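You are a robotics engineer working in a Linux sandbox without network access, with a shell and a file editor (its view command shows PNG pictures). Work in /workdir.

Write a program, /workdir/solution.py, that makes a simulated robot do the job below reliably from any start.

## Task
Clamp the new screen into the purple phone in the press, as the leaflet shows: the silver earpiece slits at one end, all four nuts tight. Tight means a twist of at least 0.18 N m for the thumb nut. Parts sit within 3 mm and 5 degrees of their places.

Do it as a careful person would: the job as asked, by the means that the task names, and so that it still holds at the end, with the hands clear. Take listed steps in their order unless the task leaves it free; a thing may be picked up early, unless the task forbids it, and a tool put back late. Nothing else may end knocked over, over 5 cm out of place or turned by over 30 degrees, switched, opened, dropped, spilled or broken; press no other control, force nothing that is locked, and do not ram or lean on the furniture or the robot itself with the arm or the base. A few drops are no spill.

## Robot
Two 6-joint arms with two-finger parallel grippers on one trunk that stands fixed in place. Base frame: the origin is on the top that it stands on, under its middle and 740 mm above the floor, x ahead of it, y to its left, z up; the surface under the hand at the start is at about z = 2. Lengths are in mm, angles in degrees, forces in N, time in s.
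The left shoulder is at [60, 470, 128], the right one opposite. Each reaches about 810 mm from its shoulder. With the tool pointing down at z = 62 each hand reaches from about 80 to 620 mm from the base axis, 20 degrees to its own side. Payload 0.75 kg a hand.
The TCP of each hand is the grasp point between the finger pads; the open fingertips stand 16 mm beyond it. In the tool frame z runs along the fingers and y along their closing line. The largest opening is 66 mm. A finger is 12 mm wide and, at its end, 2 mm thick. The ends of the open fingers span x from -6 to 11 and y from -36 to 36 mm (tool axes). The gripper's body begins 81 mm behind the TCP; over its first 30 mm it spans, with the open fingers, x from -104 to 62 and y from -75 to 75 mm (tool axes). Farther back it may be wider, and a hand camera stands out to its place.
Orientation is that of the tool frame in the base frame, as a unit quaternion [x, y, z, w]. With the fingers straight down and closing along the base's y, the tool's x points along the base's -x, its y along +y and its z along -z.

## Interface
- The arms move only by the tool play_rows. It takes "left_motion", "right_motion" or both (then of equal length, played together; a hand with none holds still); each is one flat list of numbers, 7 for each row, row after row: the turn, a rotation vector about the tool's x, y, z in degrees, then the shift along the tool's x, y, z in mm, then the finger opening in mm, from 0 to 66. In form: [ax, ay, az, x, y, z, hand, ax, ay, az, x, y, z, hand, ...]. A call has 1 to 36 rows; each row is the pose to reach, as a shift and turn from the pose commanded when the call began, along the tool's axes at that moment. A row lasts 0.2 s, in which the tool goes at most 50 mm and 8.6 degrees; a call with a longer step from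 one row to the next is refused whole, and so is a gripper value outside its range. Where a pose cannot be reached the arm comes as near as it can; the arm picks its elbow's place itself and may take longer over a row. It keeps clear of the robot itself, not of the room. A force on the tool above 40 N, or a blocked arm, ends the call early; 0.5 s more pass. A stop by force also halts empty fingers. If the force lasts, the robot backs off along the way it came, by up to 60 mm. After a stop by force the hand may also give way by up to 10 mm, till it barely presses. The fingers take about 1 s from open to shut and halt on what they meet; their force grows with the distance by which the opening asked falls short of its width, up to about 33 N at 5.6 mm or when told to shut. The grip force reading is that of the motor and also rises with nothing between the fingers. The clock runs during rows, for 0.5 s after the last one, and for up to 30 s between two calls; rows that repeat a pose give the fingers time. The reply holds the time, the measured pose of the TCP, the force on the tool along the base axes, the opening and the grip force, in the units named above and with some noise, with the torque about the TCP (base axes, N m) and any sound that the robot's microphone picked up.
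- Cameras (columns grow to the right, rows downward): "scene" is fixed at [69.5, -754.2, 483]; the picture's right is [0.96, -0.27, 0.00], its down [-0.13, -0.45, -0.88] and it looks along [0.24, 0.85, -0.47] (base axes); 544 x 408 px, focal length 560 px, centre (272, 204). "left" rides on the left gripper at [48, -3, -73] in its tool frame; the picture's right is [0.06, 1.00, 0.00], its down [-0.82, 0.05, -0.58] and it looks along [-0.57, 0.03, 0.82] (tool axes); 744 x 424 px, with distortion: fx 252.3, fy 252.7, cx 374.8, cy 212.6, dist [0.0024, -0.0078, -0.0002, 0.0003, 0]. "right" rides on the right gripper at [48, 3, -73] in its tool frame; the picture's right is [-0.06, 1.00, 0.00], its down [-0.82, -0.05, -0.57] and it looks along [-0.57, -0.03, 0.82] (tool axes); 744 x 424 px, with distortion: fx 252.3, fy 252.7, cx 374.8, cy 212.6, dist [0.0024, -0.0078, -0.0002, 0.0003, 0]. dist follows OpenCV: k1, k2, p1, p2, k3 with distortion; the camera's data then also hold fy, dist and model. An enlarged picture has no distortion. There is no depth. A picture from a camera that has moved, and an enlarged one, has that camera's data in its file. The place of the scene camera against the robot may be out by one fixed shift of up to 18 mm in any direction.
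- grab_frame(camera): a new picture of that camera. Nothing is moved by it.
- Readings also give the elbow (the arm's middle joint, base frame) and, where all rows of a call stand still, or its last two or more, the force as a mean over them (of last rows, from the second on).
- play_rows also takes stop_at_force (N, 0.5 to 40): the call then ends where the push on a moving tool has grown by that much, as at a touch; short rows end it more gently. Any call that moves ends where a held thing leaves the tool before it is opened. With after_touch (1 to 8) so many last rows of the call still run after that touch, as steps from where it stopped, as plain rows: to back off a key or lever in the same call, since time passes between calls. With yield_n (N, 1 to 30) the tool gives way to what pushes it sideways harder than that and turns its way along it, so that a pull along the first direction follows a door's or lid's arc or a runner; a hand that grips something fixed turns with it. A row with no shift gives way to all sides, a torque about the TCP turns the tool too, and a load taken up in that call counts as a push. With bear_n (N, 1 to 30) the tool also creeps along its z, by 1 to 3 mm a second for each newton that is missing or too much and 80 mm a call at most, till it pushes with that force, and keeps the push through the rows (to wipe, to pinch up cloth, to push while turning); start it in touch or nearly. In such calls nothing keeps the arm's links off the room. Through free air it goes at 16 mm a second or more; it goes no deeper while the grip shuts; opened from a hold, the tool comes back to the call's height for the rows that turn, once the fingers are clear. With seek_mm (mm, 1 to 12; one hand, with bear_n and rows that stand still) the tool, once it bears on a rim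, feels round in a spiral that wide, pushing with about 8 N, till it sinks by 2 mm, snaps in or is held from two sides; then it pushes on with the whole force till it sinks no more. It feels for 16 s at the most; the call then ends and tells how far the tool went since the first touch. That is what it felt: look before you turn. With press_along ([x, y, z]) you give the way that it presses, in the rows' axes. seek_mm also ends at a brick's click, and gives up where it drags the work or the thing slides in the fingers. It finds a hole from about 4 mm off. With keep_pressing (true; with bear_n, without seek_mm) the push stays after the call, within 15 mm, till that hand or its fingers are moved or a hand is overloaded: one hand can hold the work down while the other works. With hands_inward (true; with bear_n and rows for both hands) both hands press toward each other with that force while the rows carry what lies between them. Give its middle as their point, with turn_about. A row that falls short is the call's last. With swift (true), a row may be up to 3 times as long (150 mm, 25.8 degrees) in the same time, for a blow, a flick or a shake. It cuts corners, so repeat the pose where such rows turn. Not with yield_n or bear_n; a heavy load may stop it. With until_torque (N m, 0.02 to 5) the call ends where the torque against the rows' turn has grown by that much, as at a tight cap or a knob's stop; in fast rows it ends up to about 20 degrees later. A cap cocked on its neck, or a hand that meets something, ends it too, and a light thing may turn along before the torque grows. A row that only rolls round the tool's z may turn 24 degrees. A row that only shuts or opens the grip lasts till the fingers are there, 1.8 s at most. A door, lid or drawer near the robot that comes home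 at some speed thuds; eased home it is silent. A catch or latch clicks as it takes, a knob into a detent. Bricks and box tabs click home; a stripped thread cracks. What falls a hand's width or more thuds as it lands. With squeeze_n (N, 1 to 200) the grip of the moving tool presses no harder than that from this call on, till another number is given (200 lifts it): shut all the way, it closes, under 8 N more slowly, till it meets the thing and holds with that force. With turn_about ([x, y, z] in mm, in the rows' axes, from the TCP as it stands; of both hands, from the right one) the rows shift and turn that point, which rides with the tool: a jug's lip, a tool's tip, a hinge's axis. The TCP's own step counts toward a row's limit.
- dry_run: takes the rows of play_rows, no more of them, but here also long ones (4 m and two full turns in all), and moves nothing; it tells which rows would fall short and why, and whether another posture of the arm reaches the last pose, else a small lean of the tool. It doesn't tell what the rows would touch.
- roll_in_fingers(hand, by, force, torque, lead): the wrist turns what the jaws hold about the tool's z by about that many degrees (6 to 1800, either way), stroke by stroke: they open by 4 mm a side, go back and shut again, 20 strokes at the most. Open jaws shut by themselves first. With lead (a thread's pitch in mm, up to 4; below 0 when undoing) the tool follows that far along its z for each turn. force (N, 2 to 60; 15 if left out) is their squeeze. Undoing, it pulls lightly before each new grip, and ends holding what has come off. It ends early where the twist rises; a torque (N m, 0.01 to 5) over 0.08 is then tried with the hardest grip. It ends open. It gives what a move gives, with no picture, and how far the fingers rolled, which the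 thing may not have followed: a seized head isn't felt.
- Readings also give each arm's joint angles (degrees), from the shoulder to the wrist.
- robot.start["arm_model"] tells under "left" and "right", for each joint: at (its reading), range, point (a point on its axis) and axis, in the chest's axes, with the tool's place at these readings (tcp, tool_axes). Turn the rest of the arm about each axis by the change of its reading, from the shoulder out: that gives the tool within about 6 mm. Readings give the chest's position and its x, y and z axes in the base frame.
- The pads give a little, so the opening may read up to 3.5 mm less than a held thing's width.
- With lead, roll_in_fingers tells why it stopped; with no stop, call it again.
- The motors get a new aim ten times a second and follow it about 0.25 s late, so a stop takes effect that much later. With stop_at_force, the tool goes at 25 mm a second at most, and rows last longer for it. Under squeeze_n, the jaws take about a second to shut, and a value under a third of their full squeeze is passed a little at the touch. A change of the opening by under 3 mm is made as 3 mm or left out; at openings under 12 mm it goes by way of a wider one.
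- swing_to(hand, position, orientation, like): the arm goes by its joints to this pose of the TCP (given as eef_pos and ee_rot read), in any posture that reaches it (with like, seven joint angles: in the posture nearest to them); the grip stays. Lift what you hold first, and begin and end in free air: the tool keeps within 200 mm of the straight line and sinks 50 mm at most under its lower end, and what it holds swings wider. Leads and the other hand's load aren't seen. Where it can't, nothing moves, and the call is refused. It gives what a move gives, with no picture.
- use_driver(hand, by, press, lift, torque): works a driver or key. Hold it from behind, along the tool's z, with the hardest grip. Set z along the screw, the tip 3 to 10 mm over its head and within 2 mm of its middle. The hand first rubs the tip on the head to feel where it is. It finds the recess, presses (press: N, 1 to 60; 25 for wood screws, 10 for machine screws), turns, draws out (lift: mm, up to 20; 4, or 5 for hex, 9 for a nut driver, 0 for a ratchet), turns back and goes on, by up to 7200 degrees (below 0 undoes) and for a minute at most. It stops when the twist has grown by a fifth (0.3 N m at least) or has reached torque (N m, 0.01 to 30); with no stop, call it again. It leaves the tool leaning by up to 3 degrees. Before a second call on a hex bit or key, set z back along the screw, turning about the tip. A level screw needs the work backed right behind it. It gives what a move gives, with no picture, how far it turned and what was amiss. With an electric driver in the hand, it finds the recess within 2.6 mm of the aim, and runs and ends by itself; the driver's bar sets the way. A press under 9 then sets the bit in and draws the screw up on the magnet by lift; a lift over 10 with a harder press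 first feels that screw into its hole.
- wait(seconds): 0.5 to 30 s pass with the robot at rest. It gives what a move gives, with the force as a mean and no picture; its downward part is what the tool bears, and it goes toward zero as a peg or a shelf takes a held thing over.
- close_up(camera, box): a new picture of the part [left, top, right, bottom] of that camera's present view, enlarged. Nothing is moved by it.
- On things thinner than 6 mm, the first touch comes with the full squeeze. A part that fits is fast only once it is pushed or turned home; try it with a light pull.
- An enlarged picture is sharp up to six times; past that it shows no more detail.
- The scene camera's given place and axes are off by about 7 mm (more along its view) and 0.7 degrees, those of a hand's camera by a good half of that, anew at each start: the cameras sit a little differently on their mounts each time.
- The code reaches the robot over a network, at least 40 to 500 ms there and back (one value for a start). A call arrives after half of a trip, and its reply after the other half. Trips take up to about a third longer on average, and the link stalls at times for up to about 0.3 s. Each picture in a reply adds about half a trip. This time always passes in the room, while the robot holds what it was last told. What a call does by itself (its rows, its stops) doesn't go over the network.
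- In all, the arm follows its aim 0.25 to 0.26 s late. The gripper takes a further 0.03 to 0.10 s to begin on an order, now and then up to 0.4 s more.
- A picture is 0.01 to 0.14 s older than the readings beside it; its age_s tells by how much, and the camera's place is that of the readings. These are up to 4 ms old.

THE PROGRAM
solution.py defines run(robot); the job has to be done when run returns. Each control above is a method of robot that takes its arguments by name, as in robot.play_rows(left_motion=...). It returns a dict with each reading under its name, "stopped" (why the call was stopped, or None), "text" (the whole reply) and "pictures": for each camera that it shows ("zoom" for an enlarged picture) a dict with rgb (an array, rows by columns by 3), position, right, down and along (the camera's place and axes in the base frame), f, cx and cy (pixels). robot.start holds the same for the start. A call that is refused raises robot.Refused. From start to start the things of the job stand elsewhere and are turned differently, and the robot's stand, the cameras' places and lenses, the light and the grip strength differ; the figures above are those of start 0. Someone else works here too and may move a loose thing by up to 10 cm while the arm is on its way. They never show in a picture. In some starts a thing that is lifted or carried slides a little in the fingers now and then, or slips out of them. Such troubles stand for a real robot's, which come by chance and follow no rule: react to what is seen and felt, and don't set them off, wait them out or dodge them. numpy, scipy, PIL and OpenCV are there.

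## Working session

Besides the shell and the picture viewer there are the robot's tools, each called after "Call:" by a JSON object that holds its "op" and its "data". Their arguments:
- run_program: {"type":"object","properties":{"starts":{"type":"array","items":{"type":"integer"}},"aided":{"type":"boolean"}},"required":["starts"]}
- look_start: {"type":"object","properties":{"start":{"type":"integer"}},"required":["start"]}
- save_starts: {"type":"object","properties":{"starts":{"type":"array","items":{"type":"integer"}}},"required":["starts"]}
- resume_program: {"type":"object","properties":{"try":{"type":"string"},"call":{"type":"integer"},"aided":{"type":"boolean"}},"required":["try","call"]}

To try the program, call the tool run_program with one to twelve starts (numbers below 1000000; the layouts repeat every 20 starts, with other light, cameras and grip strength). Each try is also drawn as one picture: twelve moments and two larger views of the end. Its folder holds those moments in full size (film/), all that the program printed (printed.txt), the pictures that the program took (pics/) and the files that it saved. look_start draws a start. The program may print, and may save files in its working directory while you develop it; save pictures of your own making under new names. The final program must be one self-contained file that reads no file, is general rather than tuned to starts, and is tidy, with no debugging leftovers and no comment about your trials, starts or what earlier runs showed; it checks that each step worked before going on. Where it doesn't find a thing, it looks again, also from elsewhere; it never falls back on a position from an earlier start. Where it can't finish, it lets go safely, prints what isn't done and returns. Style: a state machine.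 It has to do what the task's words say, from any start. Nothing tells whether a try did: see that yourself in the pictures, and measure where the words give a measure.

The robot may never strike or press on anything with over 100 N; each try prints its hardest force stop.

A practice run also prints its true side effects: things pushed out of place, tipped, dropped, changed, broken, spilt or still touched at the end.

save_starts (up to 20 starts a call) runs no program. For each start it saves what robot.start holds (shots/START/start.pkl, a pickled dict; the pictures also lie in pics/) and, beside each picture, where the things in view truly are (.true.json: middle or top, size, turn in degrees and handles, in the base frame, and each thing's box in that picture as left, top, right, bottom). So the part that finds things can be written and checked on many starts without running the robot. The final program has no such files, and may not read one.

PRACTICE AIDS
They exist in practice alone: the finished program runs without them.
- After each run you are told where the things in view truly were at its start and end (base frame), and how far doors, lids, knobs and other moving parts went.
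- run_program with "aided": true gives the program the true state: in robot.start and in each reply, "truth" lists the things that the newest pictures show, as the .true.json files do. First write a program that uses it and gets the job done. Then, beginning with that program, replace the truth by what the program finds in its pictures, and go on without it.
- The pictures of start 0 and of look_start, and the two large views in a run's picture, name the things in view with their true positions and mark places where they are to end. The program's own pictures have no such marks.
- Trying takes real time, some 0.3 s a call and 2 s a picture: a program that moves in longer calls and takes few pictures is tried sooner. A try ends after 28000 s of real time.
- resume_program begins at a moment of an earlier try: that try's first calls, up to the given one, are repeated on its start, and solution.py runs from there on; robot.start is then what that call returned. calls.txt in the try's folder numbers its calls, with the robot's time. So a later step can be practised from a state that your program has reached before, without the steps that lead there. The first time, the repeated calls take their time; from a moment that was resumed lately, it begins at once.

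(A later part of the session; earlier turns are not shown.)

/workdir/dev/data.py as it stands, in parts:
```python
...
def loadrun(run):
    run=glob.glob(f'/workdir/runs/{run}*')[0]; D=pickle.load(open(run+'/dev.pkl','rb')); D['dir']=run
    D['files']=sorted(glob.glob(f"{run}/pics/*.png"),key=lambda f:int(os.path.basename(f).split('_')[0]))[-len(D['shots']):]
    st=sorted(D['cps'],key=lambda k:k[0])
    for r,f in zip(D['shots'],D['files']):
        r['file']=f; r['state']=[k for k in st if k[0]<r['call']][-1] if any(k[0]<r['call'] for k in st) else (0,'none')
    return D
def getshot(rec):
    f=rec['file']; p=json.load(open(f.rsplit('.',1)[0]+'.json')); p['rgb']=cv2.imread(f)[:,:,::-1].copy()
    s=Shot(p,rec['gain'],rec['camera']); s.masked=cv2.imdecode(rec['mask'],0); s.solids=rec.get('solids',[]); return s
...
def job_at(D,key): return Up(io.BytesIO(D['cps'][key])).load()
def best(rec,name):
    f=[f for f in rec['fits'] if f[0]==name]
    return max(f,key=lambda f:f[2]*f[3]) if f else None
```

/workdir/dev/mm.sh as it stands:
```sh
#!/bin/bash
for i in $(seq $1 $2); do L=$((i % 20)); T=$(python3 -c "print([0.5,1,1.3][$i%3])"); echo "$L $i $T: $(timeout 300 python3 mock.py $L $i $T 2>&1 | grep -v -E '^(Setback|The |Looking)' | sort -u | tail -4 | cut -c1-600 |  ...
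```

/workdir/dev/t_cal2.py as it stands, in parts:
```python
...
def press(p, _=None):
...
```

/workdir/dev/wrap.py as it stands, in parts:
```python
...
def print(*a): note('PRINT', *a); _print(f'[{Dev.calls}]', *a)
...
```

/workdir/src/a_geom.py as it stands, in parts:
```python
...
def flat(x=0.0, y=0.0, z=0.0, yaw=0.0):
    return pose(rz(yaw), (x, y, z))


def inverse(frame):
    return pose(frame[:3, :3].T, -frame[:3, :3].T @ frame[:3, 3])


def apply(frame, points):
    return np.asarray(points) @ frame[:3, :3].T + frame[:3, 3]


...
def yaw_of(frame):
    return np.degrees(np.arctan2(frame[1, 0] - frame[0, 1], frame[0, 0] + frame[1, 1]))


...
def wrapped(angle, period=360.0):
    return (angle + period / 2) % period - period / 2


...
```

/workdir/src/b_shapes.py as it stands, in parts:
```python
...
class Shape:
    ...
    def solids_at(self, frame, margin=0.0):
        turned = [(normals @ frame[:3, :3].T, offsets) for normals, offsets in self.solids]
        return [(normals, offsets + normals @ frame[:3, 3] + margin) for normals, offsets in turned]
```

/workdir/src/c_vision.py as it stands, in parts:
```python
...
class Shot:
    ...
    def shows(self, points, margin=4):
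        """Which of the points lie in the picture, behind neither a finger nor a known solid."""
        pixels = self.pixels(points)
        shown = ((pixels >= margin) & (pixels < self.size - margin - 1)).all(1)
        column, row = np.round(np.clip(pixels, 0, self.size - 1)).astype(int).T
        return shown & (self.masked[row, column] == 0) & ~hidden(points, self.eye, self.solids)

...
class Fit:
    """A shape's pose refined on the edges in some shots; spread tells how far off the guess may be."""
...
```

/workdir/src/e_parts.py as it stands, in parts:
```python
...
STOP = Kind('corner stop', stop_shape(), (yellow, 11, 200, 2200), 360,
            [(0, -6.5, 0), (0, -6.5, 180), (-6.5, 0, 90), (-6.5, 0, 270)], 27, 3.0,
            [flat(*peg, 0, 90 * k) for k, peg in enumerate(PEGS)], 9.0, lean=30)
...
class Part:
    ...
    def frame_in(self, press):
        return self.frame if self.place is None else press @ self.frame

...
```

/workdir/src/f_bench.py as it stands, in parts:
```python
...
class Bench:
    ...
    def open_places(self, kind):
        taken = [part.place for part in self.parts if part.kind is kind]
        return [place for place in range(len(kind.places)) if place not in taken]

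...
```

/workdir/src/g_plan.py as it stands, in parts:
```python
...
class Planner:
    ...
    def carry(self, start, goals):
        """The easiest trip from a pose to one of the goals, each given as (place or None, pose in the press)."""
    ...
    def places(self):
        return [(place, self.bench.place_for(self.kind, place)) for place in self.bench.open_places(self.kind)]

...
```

Call:
{"op": "run_program", "data": {"starts": [97,98,99,100,101,102,103,104,105,106,107,108]}}

```text
start 97: the program ran to its end; ended at 1648 s after 1085 calls; force stops 0; side effects: none; picture: runs/053_start97/film.png
truly, at the start (base frame, mm): corner stop middle [484.0, 215.0, 8.0], turned -2.0 degrees; corner stop middle [242.0, 369.0, 8.0], turned -23.0 degrees; corner stop middle [352.0, 400.0, 7.0], turned 165.0 degrees; corner stop middle [265.0, 221.0, 8.0], turned 148.0 degrees; base pad middle [418.0, 157.0, 12.0], turned -93.0 degrees; glued phone body middle [405.0, 302.0, 6.0], turned -90.0 degrees; new screen middle [420.0, 8.0, 10.0], turned -90.0 degrees; top pad middle [344.0, -140.0, 6.0], turned -88.0 degrees; pressure plate middle [213.0, -124.0, 20.0], turned 58.0 degrees; nylon spacer middle [535.0, 378.0, 5.0], turned -37.0 degrees; nylon spacer middle [290.0, 326.0, 7.0], turned 54.0 degrees; nylon spacer middle [493.0, 382.0, 7.0], turned -73.0 degrees; nylon spacer middle [291.0, 371.0, 7.0], turned -90.0 degrees; thumb nut middle [493.0, 115.0, 9.0], turned 127.0 degrees; thumb nut middle [485.0, 16.0, 9.0], turned -157.0 degrees; thumb nut middle [485.0, -46.0, 9.0], turned -82.0 degrees
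truly, at the end (base frame, mm): corner stop middle [332.0, 144.0, 24.0], turned 5.0 degrees; corner stop middle [332.0, 15.0, 24.0], turned -90.0 degrees; corner stop middle [269.0, 144.0, 24.0], turned 90.0 degrees; corner stop middle [269.0, 16.0, 24.0], turned 179.0 degrees; base pad middle [301.0, 79.0, 20.0], turned -90.0 degrees; glued phone body middle [302.0, 79.0, 27.0], turned -91.0 degrees; new screen middle [302.0, 79.0, 30.0], turned -91.0 degrees; top pad middle [301.0, 78.0, 35.0], turned -90.0 degrees; pressure plate middle [300.0, 79.0, 57.0], turned 90.0 degrees; nylon spacer middle [254.0, 112.0, 54.0], turned -127.0 degrees; nylon spacer middle [345.0, 112.0, 54.0], turned -37.0 degrees; nylon spacer middle [346.0, 48.0, 54.0], turned 104.0 degrees; nylon spacer middle [255.0, 48.0, 54.0], turned -37.0 degrees; thumb nut middle [346.0, 112.0, 66.0], turned 90.0 degrees; thumb nut middle [254.0, 112.0, 66.0], turned 162.0 degrees; thumb nut middle [346.0, 48.0, 66.0], turned -75.0 degrees
[148] Looking for the corner stop again.
[289] The screen does not sit well.
[1085] Done: the screen is clamped and all four nuts are tight.
calls 1085 sim 1648 real 6133 cpu 51

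start 98: the program ran to its end; ended at 1761 s after 955 calls; force stops 0; side effects: none; picture: runs/053_start98/film.png
truly, at the start (base frame, mm): corner stop middle [178.0, 352.0, 8.0], turned -176.0 degrees; corner stop middle [157.0, 271.0, 7.0], turned 89.0 degrees; corner stop middle [287.0, 337.0, 8.0], turned 38.0 degrees; corner stop middle [268.0, 271.0, 8.0], turned 164.0 degrees; base pad middle [370.0, 202.0, 12.0], turned -90.0 degrees; glued phone body middle [406.0, 445.0, 6.0], turned -83.0 degrees; new screen middle [374.0, 54.0, 10.0], turned -91.0 degrees; top pad middle [461.0, -179.0, 6.0], turned -153.0 degrees; pressure plate middle [155.0, -67.0, 19.0], turned -72.0 degrees; nylon spacer middle [462.0, 343.0, 7.0], turned -5.0 degrees; nylon spacer middle [434.0, 268.0, 7.0], turned 122.0 degrees; nylon spacer middle [422.0, 307.0, 7.0], turned 6.0 degrees; nylon spacer middle [455.0, 176.0, 7.0], turned 6.0 degrees; thumb nut middle [435.0, 129.0, 9.0], turned 168.0 degrees; thumb nut middle [307.0, -34.0, 9.0], turned -59.0 degrees; thumb nut middle [457.0, 4.0, 9.0], turned -93.0 degrees
truly, at the end (base frame, mm): corner stop middle [219.0, 65.0, 24.0], turned 180.0 degrees; corner stop middle [281.0, 195.0, 24.0], turned 0.0 degrees; corner stop middle [281.0, 65.0, 24.0], turned -90.0 degrees; base pad middle [251.0, 129.0, 20.0], turned -90.0 degrees; glued phone body middle [250.0, 130.0, 27.0], turned -90.0 degrees; new screen middle [250.0, 131.0, 30.0], turned -90.0 degrees; top pad middle [251.0, 130.0, 35.0], turned -90.0 degrees; pressure plate middle [250.0, 129.0, 57.0], turned -90.0 degrees; nylon spacer middle [204.0, 98.0, 54.0], turned -96.0 degrees; nylon spacer middle [295.0, 98.0, 54.0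], turned -7.0 degrees; nylon spacer middle [296.0, 162.0, 54.0], turned 38.0 degrees; thumb nut middle [296.0, 162.0, 66.0], turned 116.0 degrees; thumb nut middle [204.0, 162.0, 66.0], turned -57.0 degrees; thumb nut middle [204.0, 98.0, 66.0], turned -89.0 degrees; thumb nut middle [296.0, 98.0, 66.0], turned -125.0 degrees; lens cloth middle [356.0, -521.0, 20.0], its own corners [[264.0, -490.0, 6.0], [278.0, -569.0, 13.0], [434.0, -522.0, 3.0], [387.0, -416.0, 3.0]], 27% lying open
[955] Done: the screen is clamped and all four nuts are tight.
calls 955 sim 1761 real 6527 cpu 45

start 99: the program ran to its end; ended at 1879 s after 1101 calls; force stops 0; side effects: none; picture: runs/053_start99/film.png
truly, at the start (base frame, mm): corner stop middle [397.0, 278.0, 8.0], turned -1.0 degrees; corner stop middle [384.0, 121.0, 8.0], turned -173.0 degrees; corner stop middle [253.0, 349.0, 7.0], turned -116.0 degrees; corner stop middle [162.0, 185.0, 8.0], turned 93.0 degrees; base pad middle [320.0, 102.0, 12.0], turned -90.0 degrees; glued phone body middle [293.0, 250.0, 6.0], turned -89.0 degrees; new screen middle [320.0, -42.0, 10.0], turned -90.0 degrees; top pad middle [270.0, -256.0, 6.0], turned -86.0 degrees; pressure plate middle [118.0, -220.0, 20.0], turned 91.0 degrees; nylon spacer middle [197.0, 326.0, 7.0], turned 9.0 degrees; nylon spacer middle [219.0, 285.0, 7.0], turned -100.0 degrees; nylon spacer middle [410.0, 69.0, 7.0], turned 113.0 degrees; nylon spacer middle [127.0, -105.0, 7.0], turned 105.0 degrees; thumb nut middle [394.0, 21.0, 9.0], turned -79.0 degrees; thumb nut middle [297.0, -159.0, 9.0], turned -117.0 degrees; thumb nut middle [396.0, -151.0, 9.0], turned 114.0 degrees
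truly, at the end (base frame, mm): corner stop middle [232.0, -34.0, 24.0], turned -90.0 degrees; corner stop middle [232.0, 94.0, 24.0], turned 0.0 degrees; corner stop middle [169.0, -34.0, 24.0], turned 179.0 degrees; corner stop middle [169.0, 95.0, 24.0], turned 90.0 degrees; base pad middle [200.0, 30.0, 20.0], turned 90.0 degrees; glued phone body middle [201.0, 29.0, 27.0], turned -90.0 degrees; new screen middle [201.0, 30.0, 30.0], turned -90.0 degrees; top pad middle [201.0, 29.0, 35.0], turned -90.0 degrees; pressure plate middle [201.0, 29.0, 57.0], turned 90.0 degrees; nylon spacer middle [246.0, 62.0, 54.0], turned -81.0 degrees; nylon spacer middle [246.0, -3.0, 54.0], turned -96.0 degrees; nylon spacer middle [155.0, -2.0, 54.0], turned 57.0 degrees; thumb nut middle [246.0, 62.0, 66.0], turned -85.0 degrees; thumb nut middle [154.0, 62.0, 66.0], turned 137.0 degrees; thumb nut middle [246.0, -2.0, 66.0], turned -30.0 degrees; thumb nut middle [154.0, -2.0, 66.0], turned 78.0 degrees
[131] Looking for the corner stop again.
[222] Setback in bring: the left arm was stopped: stopped in row 12 (left hand): the held thing left the tool; the commanded pose is now the measured one
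[226] Looking for the base pad again.
[243] Setback in bring: the left arm was stopped: stopped in row 16 (left hand): the held thing left the tool; the commanded pose is now the measured one
[247] Looking for the base pad again.
[261] Setback in grasp: the left arm was stopped: stopped in row 6 (left hand): the held thing left the tool; the commanded pose is now the measured one
[265] Looking for the base pad again.
[1101] Done: the screen is clamped and all four nuts are tight.
calls 1101 sim 1878 real 7642 cpu 97

start 100: the program ran to its end; ended at 1726 s after 1059 calls; force stops 0; side effects: none; picture: runs/053_start100/film.png
truly, at the start (base frame, mm): corner stop middle [361.0, 214.0, 8.0], turned -88.0 degrees; corner stop middle [437.0, 104.0, 8.0], turned 122.0 degrees; corner stop middle [480.0, 288.0, 7.0], turned -128.0 degrees; corner stop middle [276.0, 224.0, 8.0], turned 40.0 degrees; base pad middle [365.0, 111.0, 12.0], turned -88.0 degrees; glued phone body middle [344.0, 328.0, 6.0], turned -96.0 degrees; new screen middle [369.0, -32.0, 10.0], turned -88.0 degrees; top pad middle [419.0, -248.0, 6.0], turned 160.0 degrees; pressure plate middle [175.0, -229.0, 20.0], turned -68.0 degrees; nylon spacer middle [444.0, 154.0, 7.0], turned 106.0 degrees; nylon spacer middle [244.0, -113.0, 7.0], turned -107.0 degrees; nylon spacer middle [321.0, -198.0, 7.0], turned -167.0 degrees; thumb nut middle [457.0, 49.0, 9.0], turned -97.0 degrees; thumb nut middle [460.0, -8.0, 9.0], turned -85.0 degrees; thumb nut middle [448.0, -65.0, 9.0], turned -121.0 degrees; thumb nut middle [455.0, -159.0, 9.0], turned -5.0 degrees
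truly, at the end (base frame, mm): corner stop middle [219.0, 94.0, 24.0], turned 90.0 degrees; corner stop middle [219.0, -35.0, 24.0], turned -180.0 degrees; corner stop middle [281.0, -34.0, 24.0], turned -91.0 degrees; corner stop middle [281.0, 95.0, 24.0], turned 0.0 degrees; glued phone body middle [251.0, 31.0, 27.0], turned -90.0 degrees; new screen middle [250.0, 31.0, 30.0], turned -90.0 degrees; top pad middle [251.0, 31.0, 35.0], turned -90.0 degrees; pressure plate middle [249.0, 30.0, 57.0], turned -90.0 degrees; nylon spacer middle [296.0, -1.0, 54.0], turned -37.0 degrees; nylon spacer middle [204.0, -1.0, 54.0], turned -139.0 degrees; thumb nut middle [296.0, 62.0, 66.0], turned -63.0 degrees; thumb nut middle [204.0, 62.0, 66.0], turned -135.0 degrees; thumb nut middle [204.0, -2.0, 66.0], turned 91.0 degrees; thumb nut middle [296.0, -2.0, 66.0], turned -93.0 degrees; mist bottle middle [300.0, -365.0, 50.0], turned -90.0 degrees; swab tube middle [245.0, -422.0, 36.0], turned -90.0 degrees
[193] Setback in grasp: the left arm was stopped: stopped in row 6 (left hand): the held thing left the tool; the commanded pose is now the measured one
[197] Looking for the base pad again.
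[342] Setback in insert: the pressure plate does not go in
[590] Setback in insert: the thumb nut does not go in
[1059] Done: the screen is clamped and all four nuts are tight.
calls 1059 sim 1726 real 6419 cpu 58

start 101: the program ran to its end; ended at 1911 s after 956 calls; force stops 0; side effects: none; picture: runs/053_start101/film.png
truly, at the start (base frame, mm): corner stop middle [401.0, 170.0, 8.0], turned 142.0 degrees; corner stop middle [116.0, 225.0, 8.0], turned 64.0 degrees; corner stop middle [231.0, 228.0, 8.0], turned -11.0 degrees; corner stop middle [172.0, 273.0, 8.0], turned -92.0 degrees; base pad middle [320.0, 102.0, 12.0], turned -90.0 degrees; glued phone body middle [308.0, 258.0, 6.0], turned -96.0 degrees; new screen middle [315.0, -41.0, 10.0], turned -90.0 degrees; top pad middle [283.0, -244.0, 6.0], turned -82.0 degrees; pressure plate middle [157.0, -213.0, 20.0], turned 105.0 degrees; nylon spacer middle [401.0, 7.0, 7.0], turned 16.0 degrees; nylon spacer middle [171.0, 226.0, 7.0], turned -106.0 degrees; nylon spacer middle [215.0, 178.0, 7.0], turned 154.0 degrees; nylon spacer middle [373.0, 241.0, 7.0], turned 36.0 degrees; thumb nut middle [399.0, 79.0, 9.0], turned -95.0 degrees; thumb nut middle [257.0, -142.0, 9.0], turned -86.0 degrees; thumb nut middle [393.0, -66.0, 9.0], turned -103.0 degrees
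truly, at the end (base frame, mm): corner stop middle [169.0, -34.0, 24.0], turned 180.0 degrees; corner stop middle [168.0, 94.0, 24.0], turned 86.0 degrees; corner stop middle [231.0, 94.0, 24.0], turned 0.0 degrees; corner stop middle [231.0, -34.0, 24.0], turned -90.0 degrees; base pad middle [200.0, 30.0, 20.0], turned -90.0 degrees; glued phone body middle [199.0, 30.0, 27.0], turned -89.0 degrees; new screen middle [199.0, 30.0, 30.0], turned -89.0 degrees; top pad middle [200.0, 31.0, 35.0], turned -90.0 degrees; pressure plate middle [200.0, 31.0, 57.0], turned 90.0 degrees; nylon spacer middle [154.0, -1.0, 54.0], turned -131.0 degrees; nylon spacer middle [246.0, 62.0, 54.0], turned -158.0 degrees; nylon spacer middle [246.0, -2.0, 54.0], turned 165.0 degrees; thumb nut middle [246.0, 62.0, 66.0], turned -135.0 degrees; thumb nut middle [154.0, -2.0, 66.0], turned -110.0 degrees; thumb nut middle [246.0, -2.0, 66.0], turned -173.0 degrees; thumb nut middle [154.0, 62.0, 66.0], turned 58.0 degrees
[956] Done: the screen is clamped and all four nuts are tight.
calls 956 sim 1911 real 7062 cpu 49

start 102: the program ran to its end; ended at 1551 s after 988 calls; force stops 0; side effects: none; picture: runs/053_start102/film.png
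truly, at the start (base frame, mm): corner stop middle [234.0, 175.0, 8.0], turned -46.0 degrees; corner stop middle [178.0, 213.0, 8.0], turned 15.0 degrees; corner stop middle [291.0, 187.0, 8.0], turned -31.0 degrees; corner stop middle [226.0, 279.0, 8.0], turned -154.0 degrees; base pad middle [370.0, 102.0, 12.0], turned -90.0 degrees; glued phone body middle [355.0, 252.0, 6.0], turned -90.0 degrees; new screen middle [370.0, -42.0, 10.0], turned -90.0 degrees; top pad middle [370.0, -185.0, 6.0], turned -90.0 degrees; pressure plate middle [226.0, -248.0, 20.0], turned 41.0 degrees; nylon spacer middle [275.0, 294.0, 7.0], turned -141.0 degrees; nylon spacer middle [428.0, 158.0, 7.0], turned 115.0 degrees; nylon spacer middle [440.0, 224.0, 7.0], turned -173.0 degrees; nylon spacer middle [415.0, 338.0, 7.0], turned -163.0 degrees; thumb nut middle [439.0, 37.0, 9.0], turned 131.0 degrees; thumb nut middle [449.0, -29.0, 9.0], turned -35.0 degrees; thumb nut middle [434.0, -178.0, 9.0], turned -71.0 degrees
truly, at the end (base frame, mm): corner stop middle [282.0, -34.0, 24.0], turned -90.0 degrees; corner stop middle [219.0, 94.0, 24.0], turned 90.0 degrees; corner stop middle [282.0, 94.0, 24.0], turned 1.0 degrees; corner stop middle [219.0, -35.0, 24.0], turned -180.0 degrees; base pad middle [252.0, 30.0, 20.0], turned -90.0 degrees; glued phone body middle [250.0, 30.0, 27.0], turned -90.0 degrees; new screen middle [250.0, 30.0, 30.0], turned -90.0 degrees; top pad middle [250.0, 30.0, 35.0], turned -90.0 degrees; pressure plate middle [249.0, 30.0, 57.0], turned 90.0 degrees; nylon spacer middle [204.0, 62.0, 54.0], turned 67.0 degrees; nylon spacer middle [296.0, -2.0, 54.0], turned 66.0 degrees; nylon spacer middle [296.0, 63.0, 54.0], turned 116.0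 degrees; thumb nut middle [296.0, 62.0, 66.0], turned 59.0 degrees; thumb nut middle [204.0, 62.0, 66.0], turned 42.0 degrees; thumb nut middle [204.0, -2.0, 66.0], turned -114.0 degrees; thumb nut middle [296.0, -2.0, 66.0], turned -20.0 degrees
[988] Done: the screen is clamped and all four nuts are tight.
calls 988 sim 1551 real 5691 cpu 46

start 103: the program ran to its end; ended at 1547 s after 984 calls; force stops 0; side effects: none; picture: runs/053_start103/film.png
truly, at the start (base frame, mm): corner stop middle [328.0, 293.0, 8.0], turned 89.0 degrees; corner stop middle [190.0, 284.0, 8.0], turned -52.0 degrees; corner stop middle [229.0, 447.0, 7.0], turned 94.0 degrees; corner stop middle [206.0, 363.0, 8.0], turned 140.0 degrees; base pad middle [370.0, 202.0, 12.0], turned -90.0 degrees; glued phone body middle [428.0, 436.0, 6.0], turned 100.0 degrees; new screen middle [374.0, 51.0, 10.0], turned -89.0 degrees; top pad middle [430.0, -185.0, 6.0], turned 143.0 degrees; pressure plate middle [241.0, -147.0, 20.0], turned -13.0 degrees; nylon spacer middle [254.0, 392.0, 7.0], turned 173.0 degrees; nylon spacer middle [431.0, 205.0, 7.0], turned 163.0 degrees; nylon spacer middle [260.0, 322.0, 7.0], turned -76.0 degrees; nylon spacer middle [286.0, 263.0, 7.0], turned 3.0 degrees; thumb nut middle [461.0, 86.0, 9.0], turned -92.0 degrees; thumb nut middle [324.0, -42.0, 9.0], turned -87.0 degrees; thumb nut middle [454.0, -17.0, 9.0], turned -84.0 degrees
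truly, at the end (base frame, mm): corner stop middle [280.0, 194.0, 24.0], turned 0.0 degrees; corner stop middle [219.0, 64.0, 24.0], turned -179.0 degrees; corner stop middle [281.0, 65.0, 24.0], turned -89.0 degrees; corner stop middle [217.0, 193.0, 24.0], turned 90.0 degrees; base pad middle [249.0, 128.0, 20.0], turned -89.0 degrees; glued phone body middle [249.0, 129.0, 27.0], turned -89.0 degrees; new screen middle [248.0, 129.0, 30.0], turned -89.0 degrees; top pad middle [249.0, 129.0, 35.0], turned 91.0 degrees; pressure plate middle [248.0, 129.0, 57.0], turned -89.0 degrees; nylon spacer middle [295.0, 97.0, 54.0], turned -19.0 degrees; nylon spacer middle [204.0, 160.0, 54.0], turned -149.0 degrees; nylon spacer middle [295.0, 161.0, 54.0], turned -159.0 degrees; thumb nut middle [296.0, 97.0, 66.0], turned -171.0 degrees; thumb nut middle [295.0, 161.0, 66.0], turned -144.0 degrees; thumb nut middle [204.0, 97.0, 66.0], turned -117.0 degrees; thumb nut middle [203.0, 161.0, 66.0], turned -133.0 degrees
[504] Setback in insert: the thumb nut does not go in
[984] Done: the screen is clamped and all four nuts are tight.
calls 984 sim 1547 real 6015 cpu 55

start 104: the program ran to its end; ended at 1488 s after 958 calls; force stops 0; side effects: none; picture: runs/053_start104/film.png
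truly, at the start (base frame, mm): corner stop middle [170.0, -82.0, 8.0], turned 51.0 degrees; corner stop middle [154.0, 323.0, 8.0], turned 61.0 degrees; corner stop middle [177.0, 265.0, 8.0], turned 50.0 degrees; base pad middle [317.0, 158.0, 12.0], turned -86.0 degrees; glued phone body middle [317.0, 334.0, 6.0], turned -75.0 degrees; new screen middle [320.0, 8.0, 10.0], turned -90.0 degrees; top pad middle [423.0, -210.0, 6.0], turned 156.0 degrees; pressure plate middle [175.0, -199.0, 20.0], turned 105.0 degrees; nylon spacer middle [108.0, 236.0, 6.0], turned 44.0 degrees; nylon spacer middle [407.0, 365.0, 7.0], turned 160.0 degrees; nylon spacer middle [386.0, 164.0, 7.0], turned 23.0 degrees; nylon spacer middle [410.0, 212.0, 7.0], turned -157.0 degrees; thumb nut middle [401.0, 43.0, 9.0], turned -63.0 degrees; thumb nut middle [342.0, -91.0, 9.0], turned -99.0 degrees; thumb nut middle [379.0, -43.0, 9.0], turned -79.0 degrees; thumb nut middle [400.0, -109.0, 9.0], turned -90.0 degrees
truly, at the end (base frame, mm): corner stop middle [168.0, 16.0, 24.0], turned -180.0 degrees; corner stop middle [231.0, 16.0, 24.0], turned -90.0 degrees; corner stop middle [231.0, 145.0, 24.0], turned 0.0 degrees; corner stop middle [169.0, 145.0, 24.0], turned 90.0 degrees; base pad middle [200.0, 80.0, 20.0], turned -90.0 degrees; glued phone body middle [200.0, 80.0, 27.0], turned -90.0 degrees; new screen middle [200.0, 81.0, 30.0], turned -90.0 degrees; top pad middle [200.0, 80.0, 35.0], turned -90.0 degrees; pressure plate middle [199.0, 79.0, 57.0], turned 90.0 degrees; nylon spacer middle [246.0, 48.0, 54.0], turned -99.0 degrees; nylon spacer middle [153.0, 49.0, 54.0], turned 65.0 degrees; thumb nut middle [246.0, 112.0, 66.0], turned -78.0 degrees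; thumb nut middle [246.0, 48.0, 66.0], turned -97.0 degrees; thumb nut middle [154.0, 48.0, 66.0], turned -112.0 degrees; thumb nut middle [154.0, 112.0, 66.0], turned 53.0 degrees; lens cloth middle [306.0, -571.0, 20.0], its own corners [[214.0, -540.0, 6.0], [228.0, -619.0, 13.0], [384.0, -572.0, 3.0], [337.0, -466.0, 3.0]], 27% lying open
[958] Done: the screen is clamped and all four nuts are tight.
calls 958 sim 1488 real 5912 cpu 49

start 105: the program ran to its end; ended at 1482 s after 947 calls; force stops 0; side effects: none; picture: runs/053_start105/film.png
truly, at the start (base frame, mm): corner stop middle [209.0, 170.0, 8.0], turned 90.0 degrees; corner stop middle [436.0, 254.0, 8.0], turned 171.0 degrees; corner stop middle [186.0, 282.0, 8.0], turned 50.0 degrees; corner stop middle [250.0, 249.0, 8.0], turned 22.0 degrees; base pad middle [370.0, 102.0, 12.0], turned -90.0 degrees; glued phone body middle [355.0, 252.0, 6.0], turned -90.0 degrees; new screen middle [370.0, -45.0, 10.0], turned -88.0 degrees; top pad middle [434.0, -250.0, 6.0], turned 163.0 degrees; pressure plate middle [218.0, -238.0, 20.0], turned 170.0 degrees; nylon spacer middle [262.0, 346.0, 6.0], turned 167.0 degrees; nylon spacer middle [258.0, 192.0, 7.0], turned 24.0 degrees; nylon spacer middle [156.0, 136.0, 6.0], turned 141.0 degrees; nylon spacer middle [434.0, 179.0, 7.0], turned -29.0 degrees; thumb nut middle [439.0, 107.0, 9.0], turned -98.0 degrees; thumb nut middle [334.0, -170.0, 9.0], turned -55.0 degrees; thumb nut middle [439.0, -116.0, 9.0], turned 86.0 degrees
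truly, at the end (base frame, mm): corner stop middle [219.0, 94.0, 24.0], turned 90.0 degrees; corner stop middle [219.0, -35.0, 24.0], turned 180.0 degrees; corner stop middle [281.0, -35.0, 24.0], turned -90.0 degrees; corner stop middle [281.0, 94.0, 24.0], turned 0.0 degrees; base pad middle [250.0, 29.0, 20.0], turned -90.0 degrees; glued phone body middle [251.0, 30.0, 27.0], turned -90.0 degrees; new screen middle [250.0, 31.0, 30.0], turned -90.0 degrees; top pad middle [250.0, 31.0, 35.0], turned -90.0 degrees; pressure plate middle [250.0, 29.0, 57.0], turned -90.0 degrees; nylon spacer middle [295.0, 62.0, 54.0], turned -43.0 degrees; nylon spacer middle [204.0, 62.0, 54.0], turned 142.0 degrees; nylon spacer middle [295.0, -2.0, 54.0], turned -156.0 degrees; thumb nut middle [296.0, 62.0, 66.0], turned -147.0 degrees; thumb nut middle [204.0, -2.0, 66.0], turned -147.0 degrees; thumb nut middle [296.0, -2.0, 66.0], turned -22.0 degrees; thumb nut middle [204.0, 62.0, 66.0], turned -177.0 degrees
[422] Setback in grasp: the right arm was stopped: stopped in row 6 (right hand): the held thing left the tool; the commanded pose is now the measured one
[426] Looking for the thumb nut again.
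[947] Done: the screen is clamped and all four nuts are tight.
calls 947 sim 1482 real 5593 cpu 52

start 106: the program ran to its end; ended at 1745 s after 1126 calls; force stops 0; side effects: none; picture: runs/053_start106/film.png
truly, at the start (base frame, mm): corner stop middle [248.0, 238.0, 8.0], turned 2.0 degrees; corner stop middle [247.0, 337.0, 8.0], turned 14.0 degrees; corner stop middle [196.0, 401.0, 7.0], turned -159.0 degrees; corner stop middle [163.0, 350.0, 8.0], turned 7.0 degrees; base pad middle [367.0, 162.0, 12.0], turned -95.0 degrees; glued phone body middle [316.0, 319.0, 6.0], turned 84.0 degrees; new screen middle [370.0, -2.0, 10.0], turned -93.0 degrees; top pad middle [398.0, -155.0, 6.0], turned 89.0 degrees; pressure plate middle [182.0, -110.0, 20.0], turned 171.0 degrees; nylon spacer middle [176.0, 253.0, 7.0], turned 145.0 degrees; nylon spacer middle [388.0, 263.0, 7.0], turned -65.0 degrees; nylon spacer middle [158.0, 4.0, 6.0], turned -118.0 degrees; nylon spacer middle [441.0, 251.0, 7.0], turned -101.0 degrees; thumb nut middle [448.0, 127.0, 9.0], turned -76.0 degrees; thumb nut middle [454.0, 0.0, 9.0], turned -165.0 degrees; thumb nut middle [322.0, -135.0, 9.0], turned -80.0 degrees
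truly, at the end (base frame, mm): corner stop middle [280.0, 140.0, 24.0], turned 2.0 degrees; corner stop middle [218.0, 141.0, 24.0], turned 89.0 degrees; corner stop middle [216.0, 12.0, 24.0], turned 179.0 degrees; corner stop middle [279.0, 11.0, 24.0], turned -90.0 degrees; base pad middle [248.0, 77.0, 20.0], turned -91.0 degrees; glued phone body middle [250.0, 75.0, 27.0], turned -91.0 degrees; new screen middle [249.0, 75.0, 30.0], turned -91.0 degrees; top pad middle [249.0, 76.0, 35.0], turned 89.0 degrees; pressure plate middle [248.0, 76.0, 57.0], turned 89.0 degrees; nylon spacer middle [203.0, 109.0, 54.0], turned 147.0 degrees; nylon spacer middle [294.0, 44.0, 54.0], turned 122.0 degrees; nylon spacer middle [201.0, 45.0, 54.0], turned -97.0 degrees; nylon spacer middle [294.0, 108.0, 54.0], turned -143.0 degrees; thumb nut middle [294.0, 108.0, 66.0], turned -62.0 degrees; thumb nut middle [202.0, 109.0, 66.0], turned 38.0 degrees; thumb nut middle [202.0, 45.0, 66.0], turned -56.0 degrees
[132] Looking for the corner stop again.
[486] Setback in insert: the thumb nut does not go in
[503] Setback in insert: the thumb nut does not go in
[532] Setback in grasp: the left arm was stopped: stopped in row 6 (left hand): the held thing left the tool; the commanded pose is now the measured one
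[536] Looking for the thumb nut again.
[593] Setback in insert: the thumb nut does not go in
[610] Setback in insert: the thumb nut does not go in
[615] Setback in align: the press is not seen where it stood
[1126] Done: the screen is clamped and all four nuts are tight.
calls 1126 sim 1745 real 6660 cpu 60

start 107: the program ran to its end; ended at 1571 s after 983 calls; force stops 0; side effects: none; picture: runs/053_start107/film.png
truly, at the start (base frame, mm): corner stop middle [116.0, 352.0, 8.0], turned 15.0 degrees; corner stop middle [248.0, 297.0, 8.0], turned -16.0 degrees; corner stop middle [125.0, 262.0, 8.0], turned 76.0 degrees; corner stop middle [357.0, 353.0, 8.0], turned -81.0 degrees; base pad middle [320.0, 202.0, 12.0], turned -90.0 degrees; glued phone body middle [266.0, 432.0, 6.0], turned -172.0 degrees; new screen middle [320.0, 58.0, 10.0], turned -90.0 degrees; top pad middle [416.0, -182.0, 6.0], turned 162.0 degrees; pressure plate middle [135.0, -100.0, 20.0], turned -18.0 degrees; nylon spacer middle [345.0, 307.0, 7.0], turned 3.0 degrees; nylon spacer middle [397.0, 400.0, 7.0], turned -21.0 degrees; nylon spacer middle [342.0, -109.0, 7.0], turned 100.0 degrees; nylon spacer middle [182.0, 328.0, 7.0], turned -16.0 degrees; thumb nut middle [390.0, 140.0, 9.0], turned -166.0 degrees; thumb nut middle [381.0, 85.0, 9.0], turned -21.0 degrees; thumb nut middle [405.0, -10.0, 9.0], turned -24.0 degrees
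truly, at the end (base frame, mm): corner stop middle [232.0, 66.0, 24.0], turned -90.0 degrees; corner stop middle [231.0, 194.0, 24.0], turned 1.0 degrees; corner stop middle [169.0, 194.0, 24.0], turned 90.0 degrees; corner stop middle [168.0, 66.0, 24.0], turned -180.0 degrees; base pad middle [201.0, 130.0, 20.0], turned -90.0 degrees; glued phone body middle [201.0, 130.0, 27.0], turned -90.0 degrees; new screen middle [201.0, 130.0, 30.0], turned -90.0 degrees; top pad middle [201.0, 129.0, 35.0], turned -90.0 degrees; pressure plate middle [200.0, 129.0, 57.0], turned -90.0 degrees; nylon spacer middle [154.0, 99.0, 54.0], turned 105.0 degrees; nylon spacer middle [246.0, 99.0, 54.0], turned 166.0 degrees; thumb nut middle [154.0, 162.0, 66.0], turned -122.0 degrees; thumb nut middle [246.0, 98.0, 66.0], turned -158.0 degrees; thumb nut middle [246.0, 162.0, 66.0], turned 10.0 degrees; thumb nut middle [154.0, 98.0, 66.0], turned -63.0 degrees; lens cloth middle [306.0, -521.0, 20.0], its own corners [[214.0, -490.0, 6.0], [228.0, -569.0, 13.0], [384.0, -522.0, 3.0], [337.0, -416.0, 3.0]], 27% lying open
[441] Looking for the thumb nut again.
[983] Done: the screen is clamped and all four nuts are tight.
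calls 983 sim 1571 real 6043 cpu 56

start 108: the program ran to its end; ended at 1597 s after 939 calls; force stops 0; side effects: none; picture: runs/053_start108/film.png
truly, at the start (base frame, mm): corner stop middle [479.0, 280.0, 7.0], turned -125.0 degrees; corner stop middle [162.0, 220.0, 8.0], turned -52.0 degrees; corner stop middle [290.0, 317.0, 8.0], turned -19.0 degrees; corner stop middle [257.0, 201.0, 8.0], turned 148.0 degrees; base pad middle [370.0, 102.0, 12.0], turned -90.0 degrees; glued phone body middle [380.0, 273.0, 6.0], turned -104.0 degrees; new screen middle [370.0, -42.0, 10.0], turned -90.0 degrees; top pad middle [352.0, -225.0, 6.0], turned 88.0 degrees; pressure plate middle [228.0, -243.0, 20.0], turned 76.0 degrees; nylon spacer middle [162.0, 328.0, 7.0], turned 122.0 degrees; nylon spacer middle [309.0, 164.0, 7.0], turned 114.0 degrees; nylon spacer middle [155.0, 112.0, 6.0], turned -159.0 degrees; nylon spacer middle [435.0, 147.0, 7.0], turned 100.0 degrees; thumb nut middle [454.0, 83.0, 9.0], turned 126.0 degrees; thumb nut middle [452.0, -37.0, 9.0], turned -79.0 degrees; thumb nut middle [458.0, -96.0, 9.0], turned -80.0 degrees
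truly, at the end (base frame, mm): corner stop middle [281.0, -34.0, 24.0], turned -91.0 degrees; corner stop middle [282.0, 94.0, 24.0], turned 1.0 degrees; corner stop middle [219.0, -34.0, 24.0], turned 180.0 degrees; corner stop middle [218.0, 95.0, 24.0], turned 90.0 degrees; glued phone body middle [251.0, 30.0, 27.0], turned -90.0 degrees; new screen middle [251.0, 30.0, 30.0], turned -90.0 degrees; top pad middle [249.0, 29.0, 35.0], turned 90.0 degrees; pressure plate middle [250.0, 29.0, 57.0], turned 90.0 degrees; nylon spacer middle [203.0, -1.0, 54.0], turned -146.0 degrees; nylon spacer middle [296.0, -2.0, 54.0], turned 37.0 degrees; thumb nut middle [296.0, 62.0, 66.0], turned 158.0 degrees; thumb nut middle [204.0, 62.0, 66.0], turned -158.0 degrees; thumb nut middle [204.0, -2.0, 66.0], turned -176.0 degrees; thumb nut middle [296.0, -2.0, 66.0], turned -80.0 degrees; mist bottle middle [300.0, -365.0, 50.0], turned -90.0 degrees; swab tube middle [245.0, -422.0, 36.0], turned -90.0 degrees
[939] Done: the screen is clamped and all four nuts are tight.
calls 939 sim 1597 real 5879 cpu 48
```

```bash
cd /workdir; pkill -f mm.sh; pkill -f mock.py; grep -c "Done: the" tmp/m3.txt; grep -v "Done: the" tmp/m3.txt | cut -c1-330; grep -c EXC tmp/m3.txt; for s in $(seq 97 108); do echo "$s: $(grep -o 'hardest[^}]*' runs/053_start$s/notes.txt | tail -1 | cut -c1-120) | $(grep 'MIS inspect corner' runs/053_start$s/notes.txt | sed 's/.*corner stop \(\[[^]]*\]\).*/\1/' | tr -s ' ' | tr '\n' ' ')"; done
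```

```text
36
18 58 1: Not done: 1 x thumb nut to tighten.~calls 765 t 1455 setbacks 15~
13 73 1: Not done: 1 x thumb nut to tighten.~calls 873 t 1882 setbacks 19~
19 79 1: Not done: 1 x thumb nut to tighten.~calls 838 t 1587 setbacks 13~
2 82 1: Not done: 1 x thumb nut to tighten.~calls 836 t 1558 setbacks 16~
0
97:  | [0.44 0.02 0.29 0.03] [0.78 0.2 0.07 0.12] [ 0.21 -0.05 0.2 0.31] [0.26 0.17 0.17 0.35] 
98:  | [0.08 0.17 0.06 0.15] [ 0.19 -0.15 0.23 0.33] [0.3 0.19 0.18 0.11] [ 0.68 -0.05 0.14 0.03] 
99:  | [ 0.38 -0.21 0.22 0.09] [0.56 0.07 0.05 0.15] [ 0.21 -0.1 0.11 0.69] [0.59 0.35 0.01 0.01] 
100:  | [ 0.68 -0.27 0.09 0. ] [ 0.45 -0.27 0.13 0.32] [ 0.41 -0.26 0.08 0.01] [0.97 0.05 0.61 0.33] 
101:  | [ 0.51 -0.2 0.21 0.09] [0.48 0.04 0.11 0.05] [0.35 0.19 0.27 0.22] [ 0.12 -0.13 0.07 0.19] 
102:  | [ 0.75 -0.07 0.08 0.32] [ 0.7 -0.23 0.29 0.21] [ 0.69 -0.4 0.12 0.11] [ 0.49 -0. 0.23 0.18] 
103:  | [0.59 0.1 0.44 0.29] [0.31 0.04 0.16 0.33] [ 0.62 -0.17 0.13 0.1 ] [0.6 0.15 0.41 0.03] 
104:  | [ 0.54 -0.06 0.35 0.02] [ 0.24 -0.02 0.14 0.07] [ 0.35 -0.12 0.36 0.2 ] [0.26 0.18 0.95 0.25] 
105:  | [0.76 0.05 0.29 0.21] [0.33 0.28 0.01 0.09] [ 0.42 -0.05 0.05 0.04] [0.44 0.4 0.34 0.22] 
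106:  | [0.12 0.21 0.04 0.24] [ 0.8 -0.16 0.19 0.37] [0.56 0.02 0.15 0.18] [ 0.05 -0.02 0.24 0.08] 
107:  | [0.37 0.24 0.09 0.19] [0.6 0.25 0.11 0.16] [0.32 0.06 0.17 0.34] [2.03 0.46 0.37 0.22] 
108:  | [ 0.11 -0.22 0.26 0.1 ] [0.57 0.07 0.03 0.07] [ 0.59 -0.15 0.08 0.44] [0.29 0.07 0.73 0.12] 
```

```bash
cd /workdir; ls runs/053_start97 runs/053_start97/film | head -40; grep -n -E "STATE|MIS|PRINT|wiggle" runs/053_start97/notes.txt | awk -F'[][ ]' '$2+0<340' | grep -E "approach|MIS inspect|PRINT|wiggle|drag" | cut -c1-170 | head -50
```

```text
runs/053_start97:
calls.txt
dev.pkl
film
film.png
notes.txt
pics
printed.txt
solution.py

runs/053_start97/film:
00_0s.png
01_66s.png
02_110s.png
03_180s.png
04_253s.png
05_400s.png
06_548s.png
07_798s.png
08_933s.png
09_1157s.png
10_1353s.png
11_1648s.png
93:[86 137] STATE approach corner stop left place 1 cost 0.8 lean 0 shift None at [-3.  -6.5]
122:[116 180]   MIS inspect corner stop [0.44 0.02 0.29 0.03] [ 0.37 -0.23  0.02]
124:[116 180] STATE approach corner stop left place 0 cost 1.6 lean 0 shift None at [-6.5 -3. ]
153:[144 216]   MIS inspect corner stop [0.78 0.2  0.07 0.12] [ 0.59 -0.51  0.2 ]
155:[144 216] STATE approach corner stop left place 2 cost 3.9 lean 0 shift None at [-6.5  3. ]
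161:[148 222] PRINT Looking for the corner stop again.
180:[151 226] STATE approach corner stop left place 2 cost 3.8 lean 0 shift None at [-6.5  3. ]
201:[174 264]   wiggle (1.5, 2) moved [ 0.18  0.08 -0.   -0.83  0.6  -7.6 ] F [-0.1, -0.2, 1.1]
210:[179 269]   MIS inspect corner stop [ 0.21 -0.05  0.2   0.31] [ 0.06  0.21 -0.05]
212:[179 269] STATE approach corner stop left place 3 cost 4.7 lean 0 shift None at [ 3.  -6.5]
241:[205 306]   MIS inspect corner stop [0.26 0.17 0.17 0.35] [0.02 0.25 0.17]
243:[205 306] STATE approach base pad left place 0 cost 4.8 lean 4 shift None at [-2.99  0.  ]
273:[234 343]   MIS inspect base pad [0.35 0.13 0.15 0.34] [-0.14 -0.32  0.13]
275:[234 343] STATE approach phone left place 0 cost 3.3 lean 4 shift None at [2.99 0.  ]
305:[259 374]   MIS inspect phone [0.78 0.08 0.14 0.23] [ 0.68 -0.37  0.08]
307:[259 374] STATE approach screen left place 0 cost 8.0 lean 4 shift None at [2.99 0.  ]
336:[288 412]   MIS inspect screen [2.78 4.47 2.03 0.75] [0.89 2.63 4.47]
338:[289 412] PRINT The screen does not sit well.
339:[289 412] STATE drag
361:[309 433]   MIS inspect screen [2.3  2.26 1.16 1.04] [0.13 2.29 2.26]
364:[310 433] STATE approach top pad right place 0 cost 7.2 lean 10 shift None at [-2.95  0.  ]
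394:[338 474]   MIS inspect top pad [1.81 0.72 0.58 0.08] [ 0.92 -1.56  0.72]
396:[338 474] STATE approach pressure plate left place 0 cost 6.1 lean 20 shift None at [-2.44 -1.41]
```

```bash
cd /workdir/dev; cat data.py | cut -c1-220 | head -40; cat vv.py | cut -c1-200; for s in $(seq 97 108); do echo "$s: $(grep -c ODD ../runs/053_start$s/notes.txt) $(grep ODD ../runs/053_start$s/notes.txt | grep -v -E "left the tool|torque|twist" | cut -c1-160 | tail -2| tr '\n' '|')"; done; grep -m2 -o "hardest.*" ../runs/045_start87/notes.txt | cut -c1-200
```

```text
from lib import *
import io
def loadrun(run):
    run=glob.glob(f'/workdir/runs/{run}*')[0]; D=pickle.load(open(run+'/dev.pkl','rb')); D['dir']=run
    D['files']=sorted(glob.glob(f"{run}/pics/*.png"),key=lambda f:int(os.path.basename(f).split('_')[0]))[-len(D['shots']):]
    st=sorted(D['cps'],key=lambda k:k[0])
    for r,f in zip(D['shots'],D['files']):
        r['file']=f; r['state']=[k for k in st if k[0]<r['call']][-1] if any(k[0]<r['call'] for k in st) else (0,'none')
    return D
def getshot(rec):
    f=rec['file']; p=json.load(open(f.rsplit('.',1)[0]+'.json')); p['rgb']=cv2.imread(f)[:,:,::-1].copy()
    s=Shot(p,rec['gain'],rec['camera']); s.masked=cv2.imdecode(rec['mask'],0); s.solids=rec.get('solids',[]); return s
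KINDS={k.name:k for k in LEAFLET_ORDER}
class Up(pickle.Unpickler):
    def persistent_load(s,p): return None if p=='robot' else globals()[p[6:]] if p.startswith('class:') else KINDS[p[5:]]
def job_at(D,key): return Up(io.BytesIO(D['cps'][key])).load()
def best(rec,name):
    f=[f for f in rec['fits'] if f[0]==name]
    return max(f,key=lambda f:f[2]*f[3]) if f else None
"""vv.py RUN:call ... : sheet with best fits drawn"""
from data import *
SH={k.name:k.shape for k in LEAFLET_ORDER}; SH['press']=PRESS
ims=[];lab=[];C={}
for a in sys.argv[1:]:
    if ':' not in a: continue
    run,c=a.split(':'); D=C.setdefault(run,None) or loadrun(run); C[run]=D
    rec=next(r for r in D['shots'] if r['call']==int(c)); s=getshot(rec); B={n:best(rec,n) for n in {f[0] for f in rec['fits']} if n in SH}
    ims.append(np.clip(s.image,0,255).astype(np.uint8) if 'raw' in sys.argv else drawn(s,[(SH[n],b[1]) for n,b in B.items()])); lab.append(a[-9:]+' '+' '.join(f'{n} {b[2]:.2f}' for n,b in B.items()))
sheet(ims,'/workdir/tmp/a.png',min(2,len(ims)),lab)
97: 0 
98: 0 
99: 3 
100: 1 
101: 0 
102: 0 
103: 0 
104: 0 
105: 1 
106: 1 
107: 0 
108: 0 
hardest press of base, trunk or arm so far': '107 N', 'stops so far': 1, 'stopped in row 4 (left hand)': 'the arm was blocked (upper arm on something outside); the commanded pose is now the measured o
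hardest press of base, trunk or arm so far': '107 N', 'stops so far': 1}
```

```bash
cd /workdir/dev; cat > t_stops.py <<'E'
"""t_stops.py RUN [place] : the stops' yaw over time, from the pictures"""
from data import *
D=loadrun(sys.argv[1]); places=[int(a) for a in sys.argv[2:]] or range(4)
for r in D['shots']:
    if r['call']<200 or r['state'][1] in ('none',): continue
    job=job_at(D,r['state']); B=job.bench
    if B.open_places(STOP): continue
    p=best(r,'press'); press=p[1] if p and p[2]>0.5 else B.press
    s=getshot(r); out=[]
    s.solids=[so for q in B.parts if q.kind is not STOP and q.place is not None for so in q.kind.shape.solids_at(q.frame_in(press))]
    for k in places:
        g=press@STOP.places[k]
        if s.shows(apply(g,STOP.shape.points[STOP.shape.group=='top'])).mean()<0.7: out.append('      -     '); continue
        f=max((Fit([s],STOP.shape,g@flat(yaw=y),(0.3,0.3,5,1.5,1.5,0.5),reaches=(6,4,2)) for y in (-4,0,4)),key=lambda f:f.merit)
        out.append(f'{wrapped(yaw_of(inverse(g)@f.frame)):5.1f} q{f.quality:.2f} ')
    if any('q' in o for o in out): print(r['call'],r['state'][1],job.carry and job.carry.part.kind.name,' '.join(out))
E
python3 t_stops.py 053_start97 0 | awk 'NR<=45' | paste - - | column -t -s$'\t' | cut -c1-150; echo;  python3 t_stops.py 053_start101 1 | awk 'NR<=40' | paste - - | column -t -s$'\t' | cut -c1-150
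```

```text
bash: column: command not found
bash: column: command not found
```

```bash
cd /workdir/dev; python3 t_stops.py 053_start97 0 | awk 'NR<=42' | paste - - - | cut -c1-170; echo;  python3 t_stops.py 053_start101 1 | awk 'NR<=36' | paste - - - | cut -c1-170
```

```text
258 inspect phone  -0.0 q0.96 	308 inspect screen   5.0 q0.99 	309 inspect screen   4.9 q1.00 
310 inspect screen   4.9 q0.99 	321 align top pad   5.2 q0.54 	322 align top pad   4.3 q0.55 
325 align top pad   5.2 q0.59 	326 align top pad   4.4 q0.55 	337 inspect top pad   4.4 q0.91 
338 inspect top pad   4.2 q0.94 	379 align spacer   4.9 q1.00 	394 inspect spacer   4.6 q0.98 
407 align spacer   4.8 q0.89 	420 inspect spacer   4.8 q0.98 	517 align thumb nut   4.9 q0.99 
530 inspect thumb nut   4.8 q0.90 	545 align thumb nut   5.0 q0.99 	563 inspect thumb nut   5.0 q0.95 

227 align screen  -0.5 q0.66 	228 align screen  -0.4 q0.61 	230 align screen  -0.3 q0.88 
231 align screen   0.1 q0.91 	240 inspect screen  -3.9 q0.92 	241 inspect screen  -3.8 q0.98 
252 align top pad  -4.2 q0.69 	253 align top pad  -4.0 q0.70 	255 align top pad  -4.1 q0.69 
256 align top pad  -4.3 q0.69 	262 inspect top pad  -3.7 q0.87 	263 inspect top pad  -4.0 q0.88 
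299 align spacer  -4.0 q0.84 	313 inspect spacer  -4.1 q0.92 	324 align spacer  -4.2 q1.00 
337 inspect spacer  -4.1 q0.99 	428 inspect thumb nut  -2.7 q0.78 	442 align thumb nut  -4.0 q0.99 
451 inspect thumb nut  -4.2 q0.99 	464 align thumb nut  -4.2 q0.89 	475 inspect thumb nut  -4.0 q0.96 
476 inspect thumb nut  -4.0 q0.93 		
```

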